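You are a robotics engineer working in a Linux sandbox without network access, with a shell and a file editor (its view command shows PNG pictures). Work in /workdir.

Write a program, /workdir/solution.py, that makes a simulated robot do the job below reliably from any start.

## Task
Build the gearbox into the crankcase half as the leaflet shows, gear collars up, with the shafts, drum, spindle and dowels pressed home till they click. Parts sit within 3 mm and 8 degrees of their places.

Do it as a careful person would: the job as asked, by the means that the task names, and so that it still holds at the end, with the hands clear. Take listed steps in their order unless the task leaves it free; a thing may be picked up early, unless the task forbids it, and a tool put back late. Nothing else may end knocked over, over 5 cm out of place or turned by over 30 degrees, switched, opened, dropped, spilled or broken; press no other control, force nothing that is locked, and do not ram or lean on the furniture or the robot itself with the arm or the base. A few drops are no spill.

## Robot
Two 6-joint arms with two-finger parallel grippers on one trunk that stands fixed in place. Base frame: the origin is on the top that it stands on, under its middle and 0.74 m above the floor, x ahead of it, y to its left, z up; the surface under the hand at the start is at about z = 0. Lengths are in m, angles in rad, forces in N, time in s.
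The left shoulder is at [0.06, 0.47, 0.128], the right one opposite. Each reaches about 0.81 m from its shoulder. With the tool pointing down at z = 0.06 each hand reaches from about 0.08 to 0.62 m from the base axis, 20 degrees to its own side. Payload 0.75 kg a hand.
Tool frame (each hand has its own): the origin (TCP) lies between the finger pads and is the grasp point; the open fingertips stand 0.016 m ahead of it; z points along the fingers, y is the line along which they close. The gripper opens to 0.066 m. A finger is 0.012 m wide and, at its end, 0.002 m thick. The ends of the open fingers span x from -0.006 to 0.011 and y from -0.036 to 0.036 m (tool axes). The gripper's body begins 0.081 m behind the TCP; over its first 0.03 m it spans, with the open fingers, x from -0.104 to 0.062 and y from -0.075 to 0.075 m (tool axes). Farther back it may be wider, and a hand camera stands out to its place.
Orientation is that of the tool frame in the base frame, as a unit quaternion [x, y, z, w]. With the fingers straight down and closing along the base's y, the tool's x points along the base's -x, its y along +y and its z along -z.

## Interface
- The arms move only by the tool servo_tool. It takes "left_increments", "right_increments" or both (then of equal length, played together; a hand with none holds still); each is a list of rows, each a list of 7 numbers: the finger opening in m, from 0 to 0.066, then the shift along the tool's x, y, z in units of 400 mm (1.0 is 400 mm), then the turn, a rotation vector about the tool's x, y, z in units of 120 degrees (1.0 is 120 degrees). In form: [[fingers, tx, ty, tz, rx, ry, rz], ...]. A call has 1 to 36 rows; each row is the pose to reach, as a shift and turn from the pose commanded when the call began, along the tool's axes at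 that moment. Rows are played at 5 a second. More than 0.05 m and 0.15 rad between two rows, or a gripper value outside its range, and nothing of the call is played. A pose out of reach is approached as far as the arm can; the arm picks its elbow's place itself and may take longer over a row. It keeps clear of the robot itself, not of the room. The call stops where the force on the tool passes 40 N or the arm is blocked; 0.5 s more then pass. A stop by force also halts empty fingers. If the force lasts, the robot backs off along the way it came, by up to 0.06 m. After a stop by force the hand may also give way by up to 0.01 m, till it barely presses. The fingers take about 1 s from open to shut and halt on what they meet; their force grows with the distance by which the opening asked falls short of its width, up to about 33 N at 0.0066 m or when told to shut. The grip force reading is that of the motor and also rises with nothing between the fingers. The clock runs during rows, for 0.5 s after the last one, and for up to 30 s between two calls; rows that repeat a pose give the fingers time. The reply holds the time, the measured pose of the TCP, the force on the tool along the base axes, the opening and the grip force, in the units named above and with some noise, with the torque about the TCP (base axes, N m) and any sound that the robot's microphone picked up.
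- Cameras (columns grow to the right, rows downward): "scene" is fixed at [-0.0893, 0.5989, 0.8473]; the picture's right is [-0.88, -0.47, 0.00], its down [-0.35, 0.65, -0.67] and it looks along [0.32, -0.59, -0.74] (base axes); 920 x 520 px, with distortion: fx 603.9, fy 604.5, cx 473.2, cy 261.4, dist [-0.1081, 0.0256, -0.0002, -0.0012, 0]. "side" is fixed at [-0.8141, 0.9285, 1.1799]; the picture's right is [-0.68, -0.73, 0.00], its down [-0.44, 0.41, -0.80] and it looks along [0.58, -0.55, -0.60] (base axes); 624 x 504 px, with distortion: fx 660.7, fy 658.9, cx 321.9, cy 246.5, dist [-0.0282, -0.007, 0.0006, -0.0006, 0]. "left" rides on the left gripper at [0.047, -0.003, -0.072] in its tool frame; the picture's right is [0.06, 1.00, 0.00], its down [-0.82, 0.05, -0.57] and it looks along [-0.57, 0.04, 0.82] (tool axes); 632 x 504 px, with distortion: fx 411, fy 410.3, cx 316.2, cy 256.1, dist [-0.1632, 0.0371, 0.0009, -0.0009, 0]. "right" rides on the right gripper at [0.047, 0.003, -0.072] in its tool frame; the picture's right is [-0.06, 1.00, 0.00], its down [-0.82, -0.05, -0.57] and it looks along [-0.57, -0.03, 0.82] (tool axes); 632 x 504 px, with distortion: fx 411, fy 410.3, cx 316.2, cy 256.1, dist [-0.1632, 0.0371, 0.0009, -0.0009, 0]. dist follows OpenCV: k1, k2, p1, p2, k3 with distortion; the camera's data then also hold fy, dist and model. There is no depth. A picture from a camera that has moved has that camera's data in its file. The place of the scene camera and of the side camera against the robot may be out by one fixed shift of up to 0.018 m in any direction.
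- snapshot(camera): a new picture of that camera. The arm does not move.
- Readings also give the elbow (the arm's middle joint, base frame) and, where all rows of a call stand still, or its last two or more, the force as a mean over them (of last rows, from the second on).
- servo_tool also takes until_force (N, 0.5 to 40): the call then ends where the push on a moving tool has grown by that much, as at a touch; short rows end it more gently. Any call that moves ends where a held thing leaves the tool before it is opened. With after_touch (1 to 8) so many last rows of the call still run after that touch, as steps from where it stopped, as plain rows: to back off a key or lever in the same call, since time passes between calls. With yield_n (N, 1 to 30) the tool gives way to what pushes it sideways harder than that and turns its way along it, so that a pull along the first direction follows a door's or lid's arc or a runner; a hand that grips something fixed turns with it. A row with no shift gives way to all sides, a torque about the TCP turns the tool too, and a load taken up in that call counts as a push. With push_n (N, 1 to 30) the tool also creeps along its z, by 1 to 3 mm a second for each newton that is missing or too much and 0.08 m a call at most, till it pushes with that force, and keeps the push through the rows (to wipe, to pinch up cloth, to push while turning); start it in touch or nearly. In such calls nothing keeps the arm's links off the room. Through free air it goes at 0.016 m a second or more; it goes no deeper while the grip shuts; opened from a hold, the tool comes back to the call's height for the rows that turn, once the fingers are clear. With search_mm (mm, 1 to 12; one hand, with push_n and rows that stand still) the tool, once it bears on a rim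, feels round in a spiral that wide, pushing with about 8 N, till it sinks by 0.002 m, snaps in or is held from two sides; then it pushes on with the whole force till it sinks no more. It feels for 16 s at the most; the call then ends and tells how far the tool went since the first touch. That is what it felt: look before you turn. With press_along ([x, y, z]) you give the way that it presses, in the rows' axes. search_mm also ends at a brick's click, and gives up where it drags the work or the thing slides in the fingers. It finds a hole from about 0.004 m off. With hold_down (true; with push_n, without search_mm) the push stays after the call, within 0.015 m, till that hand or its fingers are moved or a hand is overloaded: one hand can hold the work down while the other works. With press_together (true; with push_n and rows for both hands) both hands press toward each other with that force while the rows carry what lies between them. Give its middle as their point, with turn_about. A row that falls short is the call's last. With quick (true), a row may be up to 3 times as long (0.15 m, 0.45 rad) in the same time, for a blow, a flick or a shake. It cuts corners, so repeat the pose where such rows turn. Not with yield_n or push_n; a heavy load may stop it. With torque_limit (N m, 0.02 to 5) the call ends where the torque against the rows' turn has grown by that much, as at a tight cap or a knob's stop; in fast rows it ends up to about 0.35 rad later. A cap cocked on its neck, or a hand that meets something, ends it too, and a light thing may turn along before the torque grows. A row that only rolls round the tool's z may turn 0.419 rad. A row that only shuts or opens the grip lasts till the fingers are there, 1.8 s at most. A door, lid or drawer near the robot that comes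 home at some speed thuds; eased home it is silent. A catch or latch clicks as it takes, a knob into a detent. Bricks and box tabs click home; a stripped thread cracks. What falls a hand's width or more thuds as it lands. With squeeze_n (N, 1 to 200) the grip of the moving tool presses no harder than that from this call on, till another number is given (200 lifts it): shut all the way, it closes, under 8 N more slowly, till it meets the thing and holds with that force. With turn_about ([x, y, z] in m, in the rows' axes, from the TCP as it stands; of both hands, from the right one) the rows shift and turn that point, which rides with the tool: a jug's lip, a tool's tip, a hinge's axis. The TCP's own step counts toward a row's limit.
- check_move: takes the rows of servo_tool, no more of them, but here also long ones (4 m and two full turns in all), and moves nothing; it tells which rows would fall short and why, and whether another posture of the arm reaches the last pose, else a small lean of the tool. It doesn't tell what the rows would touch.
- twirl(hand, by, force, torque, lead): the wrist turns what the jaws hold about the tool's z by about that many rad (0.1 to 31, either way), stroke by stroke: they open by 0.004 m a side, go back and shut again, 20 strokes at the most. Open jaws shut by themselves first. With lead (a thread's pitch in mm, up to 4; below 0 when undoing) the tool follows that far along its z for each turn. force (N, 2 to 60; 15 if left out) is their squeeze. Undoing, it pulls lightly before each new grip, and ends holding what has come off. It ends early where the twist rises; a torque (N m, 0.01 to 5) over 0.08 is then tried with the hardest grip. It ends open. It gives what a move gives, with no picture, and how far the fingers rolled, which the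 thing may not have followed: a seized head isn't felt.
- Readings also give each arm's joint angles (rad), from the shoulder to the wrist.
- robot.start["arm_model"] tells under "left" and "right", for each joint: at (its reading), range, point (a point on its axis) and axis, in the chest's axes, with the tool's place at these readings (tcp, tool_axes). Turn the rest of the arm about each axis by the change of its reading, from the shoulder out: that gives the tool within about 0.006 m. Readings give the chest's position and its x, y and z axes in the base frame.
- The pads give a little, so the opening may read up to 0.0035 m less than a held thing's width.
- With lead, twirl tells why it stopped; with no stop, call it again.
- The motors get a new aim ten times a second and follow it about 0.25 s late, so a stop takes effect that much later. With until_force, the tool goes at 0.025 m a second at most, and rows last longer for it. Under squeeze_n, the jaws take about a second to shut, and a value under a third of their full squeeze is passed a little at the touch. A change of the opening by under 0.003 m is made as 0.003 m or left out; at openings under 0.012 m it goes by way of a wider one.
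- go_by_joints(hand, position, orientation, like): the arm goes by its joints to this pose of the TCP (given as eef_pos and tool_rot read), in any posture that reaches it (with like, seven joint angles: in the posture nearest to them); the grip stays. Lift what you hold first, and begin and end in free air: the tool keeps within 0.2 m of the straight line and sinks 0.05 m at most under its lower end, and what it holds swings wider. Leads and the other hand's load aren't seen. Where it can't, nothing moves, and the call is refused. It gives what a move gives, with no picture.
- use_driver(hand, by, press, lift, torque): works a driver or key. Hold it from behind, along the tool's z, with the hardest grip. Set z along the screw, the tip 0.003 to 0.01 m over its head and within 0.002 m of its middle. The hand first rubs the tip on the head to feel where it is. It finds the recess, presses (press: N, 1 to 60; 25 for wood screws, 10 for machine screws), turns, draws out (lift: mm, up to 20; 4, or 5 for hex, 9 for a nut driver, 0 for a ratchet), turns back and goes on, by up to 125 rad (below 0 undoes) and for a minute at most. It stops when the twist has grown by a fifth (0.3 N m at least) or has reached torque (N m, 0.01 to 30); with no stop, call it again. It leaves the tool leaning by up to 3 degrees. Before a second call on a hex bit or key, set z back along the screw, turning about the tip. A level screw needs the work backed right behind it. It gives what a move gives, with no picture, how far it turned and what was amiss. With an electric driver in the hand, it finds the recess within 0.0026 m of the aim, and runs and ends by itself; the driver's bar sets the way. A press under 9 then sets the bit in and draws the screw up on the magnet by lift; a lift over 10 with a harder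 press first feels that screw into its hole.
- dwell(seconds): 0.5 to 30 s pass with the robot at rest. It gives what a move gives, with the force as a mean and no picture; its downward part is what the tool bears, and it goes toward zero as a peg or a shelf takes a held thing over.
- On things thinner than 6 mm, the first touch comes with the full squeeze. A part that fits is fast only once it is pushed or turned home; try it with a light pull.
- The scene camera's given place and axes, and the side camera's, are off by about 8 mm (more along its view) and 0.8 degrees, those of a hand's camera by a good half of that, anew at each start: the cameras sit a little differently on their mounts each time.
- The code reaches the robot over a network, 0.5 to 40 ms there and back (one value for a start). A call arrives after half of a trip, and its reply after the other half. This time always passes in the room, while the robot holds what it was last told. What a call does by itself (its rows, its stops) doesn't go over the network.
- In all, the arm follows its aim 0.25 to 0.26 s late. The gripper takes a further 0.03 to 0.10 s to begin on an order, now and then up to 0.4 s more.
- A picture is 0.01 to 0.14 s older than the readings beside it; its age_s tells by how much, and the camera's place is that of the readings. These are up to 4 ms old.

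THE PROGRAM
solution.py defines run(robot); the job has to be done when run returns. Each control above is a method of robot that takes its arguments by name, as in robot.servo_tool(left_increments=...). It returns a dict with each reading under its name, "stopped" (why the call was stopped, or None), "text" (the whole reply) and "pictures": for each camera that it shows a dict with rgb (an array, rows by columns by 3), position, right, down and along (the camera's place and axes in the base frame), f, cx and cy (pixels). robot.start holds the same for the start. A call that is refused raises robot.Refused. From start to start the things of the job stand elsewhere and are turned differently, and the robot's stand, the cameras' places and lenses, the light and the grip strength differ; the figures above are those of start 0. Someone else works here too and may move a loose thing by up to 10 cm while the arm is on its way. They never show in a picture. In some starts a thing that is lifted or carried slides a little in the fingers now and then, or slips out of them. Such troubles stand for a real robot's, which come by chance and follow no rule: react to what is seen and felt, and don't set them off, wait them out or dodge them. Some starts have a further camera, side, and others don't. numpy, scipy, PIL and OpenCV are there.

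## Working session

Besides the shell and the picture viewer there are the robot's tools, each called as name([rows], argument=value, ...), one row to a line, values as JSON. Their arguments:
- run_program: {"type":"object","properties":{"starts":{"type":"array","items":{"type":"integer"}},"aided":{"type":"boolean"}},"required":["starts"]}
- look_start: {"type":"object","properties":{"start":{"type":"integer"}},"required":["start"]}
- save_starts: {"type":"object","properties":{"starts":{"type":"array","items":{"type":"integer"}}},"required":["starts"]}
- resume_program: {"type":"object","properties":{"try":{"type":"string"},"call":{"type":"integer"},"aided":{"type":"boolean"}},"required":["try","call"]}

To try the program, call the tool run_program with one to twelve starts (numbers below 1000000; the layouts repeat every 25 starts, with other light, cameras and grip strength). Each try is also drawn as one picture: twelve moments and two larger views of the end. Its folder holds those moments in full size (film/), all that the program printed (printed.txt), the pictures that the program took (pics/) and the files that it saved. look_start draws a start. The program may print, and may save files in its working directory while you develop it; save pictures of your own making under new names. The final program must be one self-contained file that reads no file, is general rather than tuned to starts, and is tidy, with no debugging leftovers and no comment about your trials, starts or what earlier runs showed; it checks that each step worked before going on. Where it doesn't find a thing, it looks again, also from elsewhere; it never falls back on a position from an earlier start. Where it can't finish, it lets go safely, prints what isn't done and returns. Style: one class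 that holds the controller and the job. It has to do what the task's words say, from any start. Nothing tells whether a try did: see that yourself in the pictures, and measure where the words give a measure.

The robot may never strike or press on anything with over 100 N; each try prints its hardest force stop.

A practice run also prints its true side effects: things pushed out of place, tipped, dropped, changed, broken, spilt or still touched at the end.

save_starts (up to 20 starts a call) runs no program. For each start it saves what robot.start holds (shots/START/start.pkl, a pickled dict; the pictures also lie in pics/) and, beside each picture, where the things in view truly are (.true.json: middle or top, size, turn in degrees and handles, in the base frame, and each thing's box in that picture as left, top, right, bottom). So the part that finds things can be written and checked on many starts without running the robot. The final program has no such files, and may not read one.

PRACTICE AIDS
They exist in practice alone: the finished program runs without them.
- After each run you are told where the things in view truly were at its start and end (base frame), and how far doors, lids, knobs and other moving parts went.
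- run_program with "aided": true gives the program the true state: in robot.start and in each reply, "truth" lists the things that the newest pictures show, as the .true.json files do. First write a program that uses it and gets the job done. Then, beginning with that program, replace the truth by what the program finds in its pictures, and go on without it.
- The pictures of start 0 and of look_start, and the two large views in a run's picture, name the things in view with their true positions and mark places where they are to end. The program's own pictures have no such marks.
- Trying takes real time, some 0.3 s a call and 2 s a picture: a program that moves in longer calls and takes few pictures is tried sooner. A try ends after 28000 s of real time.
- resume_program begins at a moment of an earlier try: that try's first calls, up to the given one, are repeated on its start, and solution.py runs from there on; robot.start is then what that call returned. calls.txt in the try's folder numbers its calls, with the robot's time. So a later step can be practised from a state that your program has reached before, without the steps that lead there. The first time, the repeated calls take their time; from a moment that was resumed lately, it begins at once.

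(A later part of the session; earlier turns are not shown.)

```bash
cd /workdir && sed -n 1,520p gearbox.py
```

```text
"""Builds the gearbox into the crankcase half, in the leaflet's order.

Lengths are in millimetres, angles in radians, and poses are 4 x 4 matrices in the base frame.
"""
from contextlib import suppress
from itertools import product
from types import SimpleNamespace as Record

import cv2
import numpy as np
from scipy.ndimage import map_coordinates
from scipy.optimize import least_squares, linear_sum_assignment
from scipy.spatial import KDTree

DEG = np.pi / 180
X, Y, Z = np.eye(3)


# ---------------------------------------------------------------- poses

def shift(x=0.0, y=0.0, z=0.0):
    pose = np.eye(4)
    pose[:3, 3] = x, y, z
    return pose


def turn(rotation_vector):
    pose = np.eye(4)
    pose[:3, :3] = cv2.Rodrigues(np.asarray(rotation_vector, float))[0]
    return pose


def motion(twist):
    """The pose for a shift and a rotation vector."""
    pose = turn(twist[3:])
    pose[:3, 3] = twist[:3]
    return pose


def twist_of(pose):
    rotation = pose[:3, :3]
    axis = np.array([rotation[2, 1] - rotation[1, 2], rotation[0, 2] - rotation[2, 0],
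                     rotation[1, 0] - rotation[0, 1]]) / 2
    sine, cosine = np.linalg.norm(axis), (np.trace(rotation) - 1) / 2
    if cosine < -0.99:
        return np.r_[pose[:3, 3], cv2.Rodrigues(rotation)[0].ravel()]
    return np.r_[pose[:3, 3], axis * (np.arctan2(sine, cosine) / max(sine, 1e-12))]


def inverse(pose):
    result = np.eye(4)
    result[:3, :3] = pose[:3, :3].T
    result[:3, 3] = -pose[:3, 3] @ pose[:3, :3]
    return result


def carry(pose, points):
    return np.asarray(points, float) @ pose[:3, :3].T + pose[:3, 3]


def unit(vectors):
    return vectors / np.maximum(np.linalg.norm(vectors, axis=-1, keepdims=True), 1e-12)


def pointing_down(heading=0.0, lean=0.0):
    """The tool's attitude; with a lean above zero the fingertips lead along the heading."""
    return turn(Z * heading) @ turn(Y * (np.pi - lean))


# ---------------------------------------------------------------- the arms

SIDE = {"left": -1, "right": 1}
OTHER = {"left": "right", "right": "left"}
SHOULDER = {"left": np.array([60.0, 470.0, 127.9]), "right": np.array([60.0, -470.0, 127.9])}
UPPER_ARM, FOREARM, WRIST_TO_TCP = np.array([59.5, 0.0, 300.0]), 300.0, 199.7
JOINT_RANGE = np.array([[-3.05, -1.81, 0.30, -3.05, 0.20, -3.05], [1.34, 1.22, 3.10, 3.05, 2.19, 3.05]])
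JOINT_PLAY = np.array([4.5, 2.0, 3.0, 2.0, 1.5, 3.0]) * 1e-3
JOINT_PLAY_BY_LOAD = np.array([0.0, 1.05, 0.0, 0.0, 0.0, 0.0]) * 1e-3
JOINT_SAG = np.array([0.0, 2.4, 2.6, 6.0, 2.0, 0.0]) * 1e-3
JOINT_STIFFNESS = np.array([70.0, 200.0, 220.0, 45.0, 75.0, 24.0])
CAMERA_MOUNT = {"left": motion(np.r_[47.0, -3.4, -71.3, np.array([-28.04, -26.46, 83.54]) * DEG]),
                "right": motion(np.r_[46.9, 2.5, -71.7, np.array([-26.82, -28.52, 90.14]) * DEG])}


def arm_chain(hand, joints):
    """The tool's pose, and a point on each joint's axis with that axis."""
    axes = np.array([Z * SIDE[hand], Y, Y, Z * SIDE[hand], Y, Z * SIDE[hand]])
    links = (SHOULDER[hand], np.zeros(3), UPPER_ARM, Z * FOREARM, np.zeros(3), np.zeros(3))
    pose, points, directions = np.eye(4), [], []
    for link, axis, angle in zip(links, axes, joints):
        pose = pose @ motion(np.r_[link, axis * angle])
        points.append(pose[:3, 3])
        directions.append(pose[:3, :3] @ axis)
    return pose @ shift(z=WRIST_TO_TCP), np.array(points), np.array(directions)


def arm_joints(hand, pose):
    """The elbow-up joint angles for a tool pose; a pose out of reach gives a stretched elbow."""
    wrist = pose[:3, 3] - WRIST_TO_TCP * pose[:3, 2] - SHOULDER[hand]
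    upper, crook = np.linalg.norm(UPPER_ARM), np.arctan2(UPPER_ARM[0], UPPER_ARM[2])
    bearing = np.arctan2(wrist[1], wrist[0])
    bend = np.arccos(np.clip((wrist @ wrist - upper ** 2 - FOREARM ** 2) / (2 * upper * FOREARM), -1, 1))
    pitch = (np.arctan2(np.hypot(wrist[0], wrist[1]), wrist[2])
             - np.arctan2(FOREARM * np.sin(bend), upper + FOREARM * np.cos(bend)))
    rest = (turn(Z * bearing) @ turn(Y * (pitch + bend))).T @ pose
    side = SIDE[hand]
    return np.array([bearing * side, pitch - crook, bend + crook, np.arctan2(rest[1, 2], rest[0, 2]) * side,
                     np.arccos(np.clip(rest[2, 2], -1, 1)), np.arctan2(rest[2, 1], -rest[2, 0]) * side])


def within_reach(hand, pose):
    """The pose, drawn toward the shoulder at its own height if it lies too far out."""
    wrist = pose[:3, 3] - WRIST_TO_TCP * pose[:3, 2] - SHOULDER[hand]
    spread = np.hypot(wrist[0], wrist[1])
    excess = max(0.0, 1 - np.sqrt(max(598 ** 2 - wrist[2] ** 2, 1.0)) / spread)
    return shift(*(-excess * wrist[:2])) @ pose


def joint_margin(joints):
    """How far the joints are from their limits, and the upper arm from leaning out over the stand's side."""
    return min((joints - JOINT_RANGE[0]).min(), (JOINT_RANGE[1] - joints).min(),
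               0.19 + np.sin(joints[1]) * np.sin(joints[0]))


def sag_and_play(hand, joints):
    """How far the arm's weight turns each joint, and how far a motor must lead its joint to overcome friction."""
    tool, points, axes = arm_chain(hand, joints)
    torque = np.zeros(6)
    for mass, centre, carried_by in ((0.8, 0.3 * points[1] + 0.7 * points[2], 2),
                                     (0.9, 0.5 * (points[2] + points[3]), 3),
                                     (0.9, carry(tool, [-10, 0, -125]), 6)):
        lever = centre - points[:carried_by]
        torque[:carried_by] += 9.81e-3 * mass * (lever[:, 0] * axes[:carried_by, 1] - lever[:, 1] * axes[:carried_by, 0])
    return JOINT_SAG * torque, JOINT_PLAY + JOINT_PLAY_BY_LOAD * abs(torque)


# ---------------------------------------------------------------- shapes

def disc(radius, bottom, top, x=0.0, y=0.0):
    """A solid is an upright prism: centre, yaw, half length, half width, corner radius, bottom, top."""
    return x, y, 0.0, 0.0, 0.0, radius, bottom, top


def block(start, end, width, bottom, top):
    (x, y), (dx, dy) = np.add(start, end) / 2, np.subtract(end, start)
    return x, y, np.arctan2(dy, dx), np.hypot(dx, dy) / 2, width / 2, 0.0, bottom, top


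def wall(corners, width, bottom, top):
    return [block(start, end, width, bottom, top) for start, end in zip(corners, corners[1:])]


def distances(solids, points):
    """The signed distance from each point to the nearest of the solids."""
    x, y, yaw, length, width, radius, bottom, top = np.asarray(solids, np.float32).T
    points = np.asarray(points, np.float32)
    dx, dy = points[..., :1] - x, points[..., 1:2] - y
    along = abs(dx * np.cos(yaw) + dy * np.sin(yaw)) - length
    across = abs(dy * np.cos(yaw) - dx * np.sin(yaw)) - width
    flat = np.hypot(np.maximum(along, 0), np.maximum(across, 0)) + np.minimum(np.maximum(along, across), 0) - radius
    tall = np.maximum(points[..., 2:] - top, bottom - points[..., 2:])
    return (np.hypot(np.maximum(flat, 0), np.maximum(tall, 0)) + np.minimum(np.maximum(flat, tall), 0)).min(-1)


def outline(solid, spacing):
    """Points round a solid's footprint, and their outward normals."""
    x, y, yaw, length, width, radius = solid[:6]
    if radius:
        angles = np.linspace(0, 2 * np.pi, int(2 * np.pi * radius / spacing) + 4, endpoint=False)
        normals = np.c_[np.cos(angles), np.sin(angles), 0 * angles]
        return [x, y, 0] + radius * normals, normals
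    corners = np.array([[1, 1, 0], [-1, 1, 0], [-1, -1, 0], [1, -1, 0]]) * [length, width, 0]
    sides = [np.linspace(a, b, int(np.linalg.norm(b - a) / spacing) + 1, endpoint=False)
             for a, b in zip(corners, np.roll(corners, -1, 0))]
    normals = np.concatenate([np.tile(normal, (len(side), 1)) for side, normal in zip(sides, (Y, -X, -Y, X))])
    return carry(shift(x, y) @ turn(Z * yaw), np.concatenate(sides)), carry(turn(Z * yaw), normals)


def skin(solids, spacing):
    """Points on the sides of the solids."""
    return np.concatenate([outline(solid, spacing)[0] + Z * height for solid in solids
                           for height in np.linspace(solid[6], solid[7], int((solid[7] - solid[6]) / spacing) + 2)])


def finger_slice(z):
    """The finger's extent along the tool's x and, from its pad outward, along y."""
    sections = np.array([[-72, -30, 24, 8, 30], [-50, -33, 29, 7, 27], [-20, -20, 18, 3.5, 18],
                         [0, -11, 13, 1, 10], [16, -4.5, 9.5, 0, 2.5]])
    return [np.interp(z, sections[:, 0], column) for column in sections[:, 1:].T]


def finger_skin():
    slices = []
    for z in (16, 13, 10, 6, 2, -2, -7, -12, -18, -25, -32, -40, -48, -56, -64, -72):
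        back, front, inner, outer = finger_slice(z)
        middle = (inner + outer) / 2
        slices.append(outline(block((back, middle), (front, middle), outer - inner, z, z), 4.5 - z / 16)[0] + Z * z)
    return np.concatenate(slices)


FINGER = finger_skin()
FINGER_FACE = np.array([[x, 0, z] for z in np.arange(-24, 16.1, 1.0) for x in np.linspace(*finger_slice(z)[:2], 12)])
HAND_BODY = np.concatenate([
    skin([block((-38, 0), (30, 0), 158, -108, -71), block((20, 0), (64, 0), 26, -125, -68),
          block((-122, 0), (-45, 0), 58, -150, -87), block((-18, 0), (10, 0), 130, -72, -71),
          block((-100, 0), (-65, 0), 20, -88, -87)], 13),
    skin([block((-52, 0), (32, 0), 76, -235, -110)], 24)])


def hand_skin(*openings):
    finger = np.concatenate([FINGER + Y * opening / 2 for opening in openings])
    return np.concatenate([finger, finger * [1, -1, 1], HAND_BODY])


def pinch_pose(x, y, low, high, attitude):
    """The tool pose whose pads reach down to `low` and, up to `high`, are centred on the place."""
    face = carry(attitude, FINGER_FACE)
    lowest = face[:, 2].min()
    centre = face[face[:, 2] <= lowest + high - low].mean(0)
    return shift(x - centre[0], y - centre[1], low - lowest) @ attitude


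# ---------------------------------------------------------------- the parts

UNSEEN, BENCH, RED, STEEL, BROWN, YELLOW = range(6)


def model(kind, colour, solids, profiles=(), body=None, bore=0.0):
    """A part as it stands when built in, with its origin on its axis at its foot.

    `solids` are what it bumps with. In a picture it shows its `profiles` and the upright edges of its `body`,
    which can be seen through within the radius `bore`.
    """
    points = skin(solids, 6)
    corners = [np.concatenate([outline(solid, 3)[0] + Z * height for height in solid[6:]]) for solid in solids]
    return Record(kind=kind, colour=colour, solids=np.array(solids), skin=points, corners=corners,
                  body=np.array(body or solids), bore=bore, profiles=profiles, middle=((points.min(0) + points.max(0)) / 2).round(),
                  height=max(solid[7] for solid in solids), radius=max(solid[5] for solid in solids))


def rings(*circles, centre=(0, 0)):
    """Profiles for radii and heights. A profile is a closed line of corners, anticlockwise, with its bottom and top."""
    angles = np.linspace(0, 2 * np.pi, 41)
    return [(centre + radius * np.c_[np.cos(angles), np.sin(angles)], height, height) for radius, height in circles]


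def rectangle(length, width, bottom, top):
    return np.array([(1, 1), (-1, 1), (-1, -1), (1, -1), (1, 1)]) * [length / 2, width / 2], bottom, top


def gear(diameter, height):
    radius, collar = diameter / 2, disc(12, 10, height)
    grooves = [(radius - inset, 10) for inset in (3.0, 4.2) if radius > 17]
    return model("gear", STEEL, [disc(radius, 0, 10), collar],
                 rings((7.6, height), (12, height), (12, 10), (radius + 1.8, 10), *grooves), [collar])


def shaft(colour, solids, circles):
    return model("shaft", colour, [disc(6, 0, 11.5), *solids], rings((5.9, 0), *circles))


PRONG = [(47, 14.7), (39, 14.7), (30.5, 11), (25.5, 3)]
FORK_SIDE = np.array([(28.7, 3), (31.5, 9), (38, 12.7), (47.8, 12.8), (47.8, 16.8), (40.5, 17.2), (36, 16.3),
                      (29, 12.2), (24.5, 6), (6, 6)])
FORK_PROFILE = np.r_[FORK_SIDE[::-1] * [1, -1], FORK_SIDE], 0, 4
PINION_TEETH = [(radius, (18 * tooth + flank) * DEG) for tooth in range(21)
                for radius, flank in ((13.3, -5.8), (16.4, -2.5), (16.4, 2.5), (13.3, 5.8))][:81]
PINION_PROFILE = np.array([(radius * np.cos(angle), radius * np.sin(angle)) for radius, angle in PINION_TEETH]), 10, 10
SHAFT_TIP = [disc(6.7, 78, 85), disc(5.6, 86.5, 89)]
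MODELS = {
    "mainshaft": shaft(STEEL, [disc(10.1, 11.5, 27.5), disc(7.3, 27.5, 78), *SHAFT_TIP],
                       [(10.1, 21.5), (10.1, 27.5), (6.7, 78), (5, 89)]),
    "countershaft": shaft(STEEL, [disc(7.3, 11.5, 78), *SHAFT_TIP], [(7.2, 11.5), (6.7, 78), (5, 89)]),
    "kick spindle": shaft(BROWN, [disc(12.2, 11.5, 15), disc(7.5, 15, 102.5), disc(5.5, 102.5, 104.5)],
                          [(12.2, 11.5), (12, 15), (7.5, 15), (7.5, 102.5), (5.5, 104.5)]),
    "largest countershaft gear": gear(58, 16),
    "large countershaft gear": gear(52, 16),
    "small countershaft gear": gear(46, 16),
    "smallest countershaft gear": gear(37, 13),
    "small mainshaft gear": gear(26, 16),
    "medium mainshaft gear": gear(32, 16),
    "large mainshaft gear": gear(42, 13),
    "kick pinion": model("gear", BROWN, [disc(14.5, 0, 10)], [*rings((7.6, 10)), PINION_PROFILE], [disc(12.6, 0, 10)]),
    "shift fork": model("fork", YELLOW, [disc(8, 0, 16), block((5, 0), (27, 0), 11.5, 0, 4), *wall(PRONG, 4.3, 0, 4),
                                           *wall(np.multiply(PRONG, [1, -1]), 4.3, 0, 4)],
                        [*rings((5.3, 16), (8, 16), (8, 0)), FORK_PROFILE], [disc(8, 0, 16)]),
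    "thrust washer": model("washer", STEEL, [disc(13, 0, 2)], rings((7.7, 2), (13, 2), (13, 0))),
    "shift drum": model("drum", STEEL, [disc(6, 0, 12), disc(15, 12, 68), disc(6, 68, 80)],
                        rings((5, 0), (6, 1), (6, 12), (15, 12.5), (15, 67.5), (6, 68), (6, 79), (5, 80)),
                        [disc(6, 1, 12), disc(15, 12.5, 67.5), disc(6, 68, 79)]),
    "oil strainer": model("strainer", STEEL, [block((-18, 0), (18, 0), 5, 0, 34)],
                          [rectangle(36, 5, 0, 34), rectangle(26, 0.1, 4.5, 4.5)], bore=14),
    "case dowel": model("dowel", STEEL, [disc(5, 0, 24)], rings((3.4, 0), (4, 0), (5, 1), (5, 23), (4, 24), (3.4, 24)),
                        [disc(5, 1, 23)], 3.5)}

MAIN, COUNTER, RAIL, SPINDLE, DRUM = (0, 0), (0, -40), (35.7, -20), (-23.7, -77.8), (63, -20)
DOWELS = (-50, 72), (52, -94)


def stage(name, place, seat, entry, drops=(0,), yaw=0.0):
    """A part's place in the case, the heights of its foot when seated and when entering, and where it may be let go."""
    return Record(name=name, seat=shift(*place, seat) @ turn(Z * yaw * DEG), entry=entry, drops=drops)


STAGES = (
    stage("countershaft", COUNTER, 28.5, 40, (0, 3)), stage("mainshaft", MAIN, 28.5, 40, (0, 3)),
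    stage("largest countershaft gear", COUNTER, 40, 117.5, (0, 8, 16)),
    stage("small mainshaft gear", MAIN, 56, 117.5, (0, 8)), stage("large countershaft gear", COUNTER, 56, 117.5, (0, 8)),
    stage("shift fork", RAIL, 66, 106.5, yaw=-150.7),
    stage("medium mainshaft gear", MAIN, 72, 117.5, (0, 8)), stage("small countershaft gear", COUNTER, 72, 117.5, (0, 8)),
    stage("shift fork", RAIL, 82, 106.5, yaw=150.7),
    stage("large mainshaft gear", MAIN, 88, 117.5, (0, 6)), stage("smallest countershaft gear", COUNTER, 88, 117.5, (0, 6)),
    stage("thrust washer", MAIN, 101, 117.5, (1, 4)), stage("thrust washer", COUNTER, 101, 117.5, (1, 4)),
    stage("kick spindle", SPINDLE, 28.5, 40, (0, 3)), stage("shift drum", DRUM, 28.5, 40, (0, 3)),
    stage("kick pinion", SPINDLE, 45, 133, (0, 8, 16, 26)), stage("oil strainer", (-43, 22), 27, 44, (0, 5), 90),
    stage("case dowel", DOWELS[0], 45, 55, (0, 2, 4)), stage("case dowel", DOWELS[1], 45, 55, (0, 2, 4)))
PRESSED = ("shaft", "drum", "dowel")
# For each kind of part: the depth at which it is surely in, and the forces that feel it in.
ENTRY = {"shaft": (5, (4, 7, 10)), "drum": (5, (4, 7, 10)), "dowel": (4, (4, 6, 8)), "fork": (7, (4, 7, 9)),
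         "strainer": (5, (3, 5, 7)), "gear": (8, (2, 4, 5)), "washer": (7, (1, 2, 3))}

RIM = [(-59, -75), (-60, 0), (-56, 50), (-47, 85), (-30, 106), (0, 114), (30, 108), (48, 90), (55, 60), (63, 30),
       (82, 5), (87, -20), (81, -55), (62, -86), (35, -100), (-10, -111), (-40, -104), (-54, -92), (-59, -75)]
CASE = [block((-80, -2.5), (110, -2.5), 265, 0, 8), block((-55, -5), (50, -5), 190, 0, 22), *wall(RIM, 9, 0, 54),
        disc(19.5, 0, 40, *MAIN), disc(19.5, 0, 40, *COUNTER), disc(33.5, 0, 39, 6, 72), disc(12, 0, 40, *SPINDLE),
        disc(12, 0, 40, *DRUM), *(disc(10, 0, 55, *place) for place in DOWELS), disc(7, 0, 66, *RAIL), disc(5, 0, 106.5, *RAIL),
        block((-43.2, 0), (-43.2, 8), 13, 0, 44), block((-43.2, 36), (-43.2, 44), 13, 0, 44),
        *(disc(7, 0, 54, *lug) for lug in ((-62, 33), (-62, -77), (-12, -113), (75, -58), (87, 2), (55, 72), (42, 101), (-14, 114))),
        *(disc(8, 0, 15, x, y) for x in (-68, 98) for y in (-123, 118))]
ROBOT = [disc(54, 0, 65), disc(42, 0, 130), disc(28, 0, 260, -20),
         *(disc(radius, 0, top, *SHOULDER[hand][:2]) for hand in SIDE for radius, top in ((108, 16), (72, 90), (64, 200)))]
RACKS = (
    Record(length=213, width=46, ribs=[],
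           slots=(("mainshaft", shift(-80.5, 0, 6)), ("countershaft", shift(-30.5, 0, 6)), ("kick spindle", shift(79.5, 0, 6)))),
    Record(length=136, width=90, ribs=[block((-29, 11), (-29, 43), 7, 0, 24), block((27, 11), (27, 43), 7, 0, 24),
                                       block((14, -21), (60, -21), 18, 0, 24)],
           slots=(("thrust washer", shift(-29, 27, 24)), ("thrust washer", shift(27, 27, 24)), ("oil strainer", shift(37, -21, 16)))))
RACK_TOP = 16.0


# ---------------------------------------------------------------- pictures

def project(view, points):
    local = carry(inverse(view.camera), points)
    depth = np.maximum(local[..., 2], 1.0)
    x, y = np.clip(local[..., 0] / depth, -1.4, 1.4), np.clip(local[..., 1] / depth, -1.4, 1.4)
    k1, k2, p1, p2 = view.distortion[:4]
    r2 = x * x + y * y
    gain = 1 + k1 * r2 + k2 * r2 * r2
    bent = np.stack([x * gain + 2 * p1 * x * y + p2 * (r2 + 2 * x * x),
                     y * gain + p1 * (r2 + 2 * y * y) + 2 * p2 * x * y], -1)
    return bent * view.focal + view.centre


def sight_lines(view, pixels):
    matrix = np.array([[view.focal[0], 0, view.centre[0]], [0, view.focal[1], view.centre[1]], [0, 0, 1]])
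    flat = cv2.undistortPointsIter(np.asarray(pixels, float).reshape(-1, 1, 2), matrix, view.distortion,
                                   None, None, (cv2.TERM_CRITERIA_COUNT, 12, 0)).reshape(-1, 2)
    return np.c_[flat, np.ones(len(flat))] @ view.camera[:3, :3].T


def onto_level(view, pixels, height):
    lines, eye = sight_lines(view, pixels), view.camera[:3, 3]
    return eye + lines * ((height - eye[2]) / np.minimum(lines[:, 2], -1e-3))[:, None]


def sample(image, pixels):
    return map_coordinates(image, [pixels[..., 1], pixels[..., 0]], order=1, mode="nearest")


def colour_channels(rgb):
    red, green, blue = cv2.split(cv2.GaussianBlur(rgb.astype(np.float32), (0, 0), 0.7))
    return {"light": np.log((red + green + blue) / 3 + 8), "red": 2 * (red - green) / (red + green + 16),
            "blue": 2 * (blue - red) / (blue + red + 16)}


def finger_mask(view):
    mask = np.zeros(view.rgb.shape[:2], np.uint8)
    camera = Record(**{**vars(view), "camera": inverse(view.tool) @ view.camera})
    for side in (1, -1):
        finger = (FINGER[FINGER[:, 2] > -58] + Y * (view.width / 2 - 0.3)) * [1, side, 1]
        cv2.fillConvexPoly(mask, cv2.convexHull(project(camera, finger).astype(np.int32)), 1)
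    return cv2.dilate(mask, np.ones((5, 5), np.uint8)) > 0


def edge_field(view):
    """Edge strength and direction at each pixel, as a complex number of twice the normal's angle."""
    if not hasattr(view, "edges"):
        field = 0
        for name, gain in (("light", 1.0), ("red", 1.3), ("blue", 1.6)):
            smooth = cv2.GaussianBlur(view.channels[name], (0, 0), 0.5 if name == "light" else 0.9)
            field = field + (gain / 8 * (cv2.Sobel(smooth, -1, 1, 0) + 1j * cv2.Sobel(smooth, -1, 0, 1))) ** 2
        view.hidden = finger_mask(view)
        view.edges = np.where(view.hidden, 0, field).astype(np.complex64)
    return view.edges


def visible_edges(view, shape, pose, spacing):
    """Points on the part's edges that the camera can see, in the part's frame, with their picture normals."""
    eye, points, tangents = carry(inverse(pose), view.camera[:3, 3]), [], []
    for solid in shape.body:
        x, y, _, _, _, radius, bottom, top = solid
        if radius:
            tangent = np.arccos(min(1.0, radius / np.hypot(eye[0] - x, eye[1] - y)))
            angles = np.arctan2(eye[1] - y, eye[0] - x) + np.array([-tangent, tangent])
            posts = np.c_[x + radius * np.cos(angles), y + radius * np.sin(angles), [0, 0]]
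        else:
            posts = outline(solid, np.inf)[0]
        heights = np.arange(bottom + spacing, top - spacing / 2, spacing)[:, None] if top - bottom > 2.5 else np.zeros((0, 1))
        points += [post + heights * Z for post in posts]
        tangents += [np.tile(Z, (len(posts) * len(heights), 1))]
    for corners, bottom, top in shape.profiles:
        lengths = np.r_[0, np.cumsum(np.linalg.norm(np.diff(corners, axis=0), axis=1))]
        marks = np.linspace(0.2, lengths[-1] - 0.2, int(lengths[-1] / spacing) + 8)
        rim, before, after = (np.c_[np.interp(at, lengths, corners[:, 0]), np.interp(at, lengths, corners[:, 1]), 0 * at]
                              for at in (marks, marks - 0.2, marks + 0.2))
        directions = unit(after - before)
        facing = (((eye - rim) * np.cross(directions, Z)).sum(1) > 0) & (bottom < top)
        points += [rim + Z * top, rim[facing] + Z * bottom]
        tangents += [directions, directions[facing]]
    points, tangents = np.concatenate(points), np.concatenate(tangents)
    rays = points[:, None] + unit(eye - points)[:, None] * np.geomspace(1.2, 90, 16)[:, None]
    clear = ((distances(shape.body, rays) > -0.12) | (np.hypot(rays[..., 0], rays[..., 1]) < shape.bore)).all(1)
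    points, tangents = points[clear], tangents[clear]
    pixels = project(view, carry(pose, points))
    along = unit(project(view, carry(pose, points + 0.1 * tangents)) - pixels)
    edge_field(view)
    shown = (pixels > 4).all(1) & (pixels < np.array(view.rgb.shape[1::-1]) - 5).all(1)
    shown[shown] = ~view.hidden[tuple(pixels[shown].round().astype(int).T[::-1])]
    return points[shown], np.c_[along[:, 1], -along[:, 0]][shown]


def edge_match(view, pixels, normals):
    """How well the picture has an edge with these normals at these pixels, from -1 to 1, and its strength."""
    field = sample(edge_field(view), pixels)
    strength = (field * (normals[..., 0] - 1j * normals[..., 1]) ** 2).real
    return strength / (abs(field) + 0.025 ** 2), np.sqrt(np.maximum(strength, 0))


def fit_part(views, shape, pose, freedom):
    """Fits a part's edges to pictures, from a pose that may be off by a few of `freedom`'s twists.

    The twists are in the part's frame. Gives the pose and the share of its edges that were found;
    edge points that crowd together in a picture count as one.
    """
    spacing = max(0.7, min(np.linalg.norm(view.camera[:3, 3] - pose[:3, 3]) for view in views) / 130)

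    def linearised(weights):
        moved = pose @ motion(weights @ freedom)
        for view in views:
            points, normals = visible_edges(view, shape, moved, spacing)
            pixels = project(view, carry(moved, points))
            slopes = np.stack([project(view, carry(pose @ motion(weights @ freedom + 0.05 * twist), points)) - pixels
                               for twist in freedom], -1) / 0.05
            yield view, pixels, normals, slopes, 1 / KDTree(pixels).query_ball_point(pixels, 1.7, return_length=True)

    def refine(weights, reaches):
        for reach in reaches:
            rows, misses, trust, count = [], [], [], 0
            for view, pixels, normals, slopes, shares in linearised(weights):
                steps = np.arange(-reach - 0.5, reach + 0.6, 0.5)
                match, strength = edge_match(view, pixels[:, None] + steps[:, None] * normals[:, None], normals[:, None])
                middle = strength[:, 1:-1]
                peaks = (middle >= strength[:, :-2]) & (middle > strength[:, 2:]) & (match[:, 1:-1] > 0.3)
                merit = peaks * np.sqrt(middle) * match[:, 1:-1] / (1 + (steps[1:-1] / reach) ** 2)
                best, each = merit.argmax(1) + 1, np.arange(len(pixels))
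                before, peak, after = (strength[each, best + k] for k in (-1, 0, 1))
                misses.append(steps[best] + 0.25 * (before - after) / np.minimum(before - 2 * peak + after, -1e-9))
                trust.append(np.where(merit.max(1) > 0, match[each, best] * shares, 0))
                count += shares.sum()
                rows.append(np.einsum("nak,na->nk", slopes, normals))
            rows, misses, trust = map(np.concatenate, (rows, misses, trust))
            misses, step = np.where(trust > 0, misses, 0), np.zeros(len(freedom))
            for _ in range(4):
                weight = 0.3 * trust / (1 + ((misses - rows @ step) / (0.4 + reach / 5)) ** 2)
                step = np.linalg.solve(rows.T * weight @ rows + np.eye(len(freedom)), rows.T * weight @ misses - weights)
            weights = weights + step
        found = (trust * np.exp(-(misses - rows @ step) ** 2 / 2)).sum() / max(count, expected, 40)
        return found - 0.002 * weights @ weights, weights, found

    trials = np.random.default_rng(0).normal(size=(2500, len(freedom)))
    scores, expected = -0.004 * (trials ** 2).sum(1), 0
    for view, pixels, normals, slopes, shares in linearised(np.zeros(len(freedom))):
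        some, expected = slice(None, None, len(pixels) // 120 + 1), expected + shares.sum()
        field = edge_field(view) / (abs(edge_field(view)) + 0.025 ** 2)
        field = cv2.GaussianBlur(field.real, (0, 0), 1.5) + 1j * cv2.GaussianBlur(field.imag, (0, 0), 1.5)
        spots = (pixels[some] + np.einsum("nak,tk->tna", slopes[some], trials)).round().astype(int)
        values = field[spots[..., 1].clip(0, field.shape[0] - 1), spots[..., 0].clip(0, field.shape[1] - 1)]
        scores += (values @ (normals[some, 0] - 1j * normals[some, 1]) ** 2).real / max(values.shape[1], 30) / len(views)
    starts = [np.zeros(len(freedom))]
    for _ in range(3):
        starts.append(trials[scores.argmax()])
        scores -= 0.1 * (np.linalg.norm((trials - starts[-1]) @ (freedom * [1, 1, 1, 15, 15, 15]), axis=1) < spacing * 2)
    _, weights, _ = max((refine(start, (4, 3, 2)) for start in starts), key=lambda result: result[0])
    _, weights, found = refine(weights, (2, 2))
    return pose @ motion(weights @ freedom), found


def freedoms(pose, frame, shifts, turns):
    """Twists of a part at `pose`, along and about the axes of another frame, of the sizes given."""
    local = inverse(pose) @ frame
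    axes, origin = local[:3, :3].T, local[:3, 3]
    twists = [np.r_[axis * size, 0, 0, 0] for axis, size in zip(axes, shifts)]
    twists += [np.r_[np.cross(origin, axis), axis] * size * DEG for axis, size in zip(axes, turns)]
    return np.array([twist for twist in twists if twist.any()])


# ---------------------------------------------------------------- finding things

CELL = 2.0
GRID = np.stack(np.meshgrid(np.arange(-80, 820, CELL), np.arange(-620, 620, CELL), [0.0], indexing="ij"), -1)[:, :, 0]
WORK_AREA = (abs(GRID[..., 0] - 370) < 370) & (abs(GRID[..., 1]) < 540)
SURVEY = ((520, 0), (330, 160), (130, 110), (150, 320), (350, 350), (480, 190), (600, 340),
          (130, -90), (320, -190), (160, -290), (350, -390), (480, -210), (600, -350))


def tints(view):
    """The colour of each pixel, judged against the grey of the fingers."""
    if not hasattr(view, "tints"):
        edge_field(view)
```

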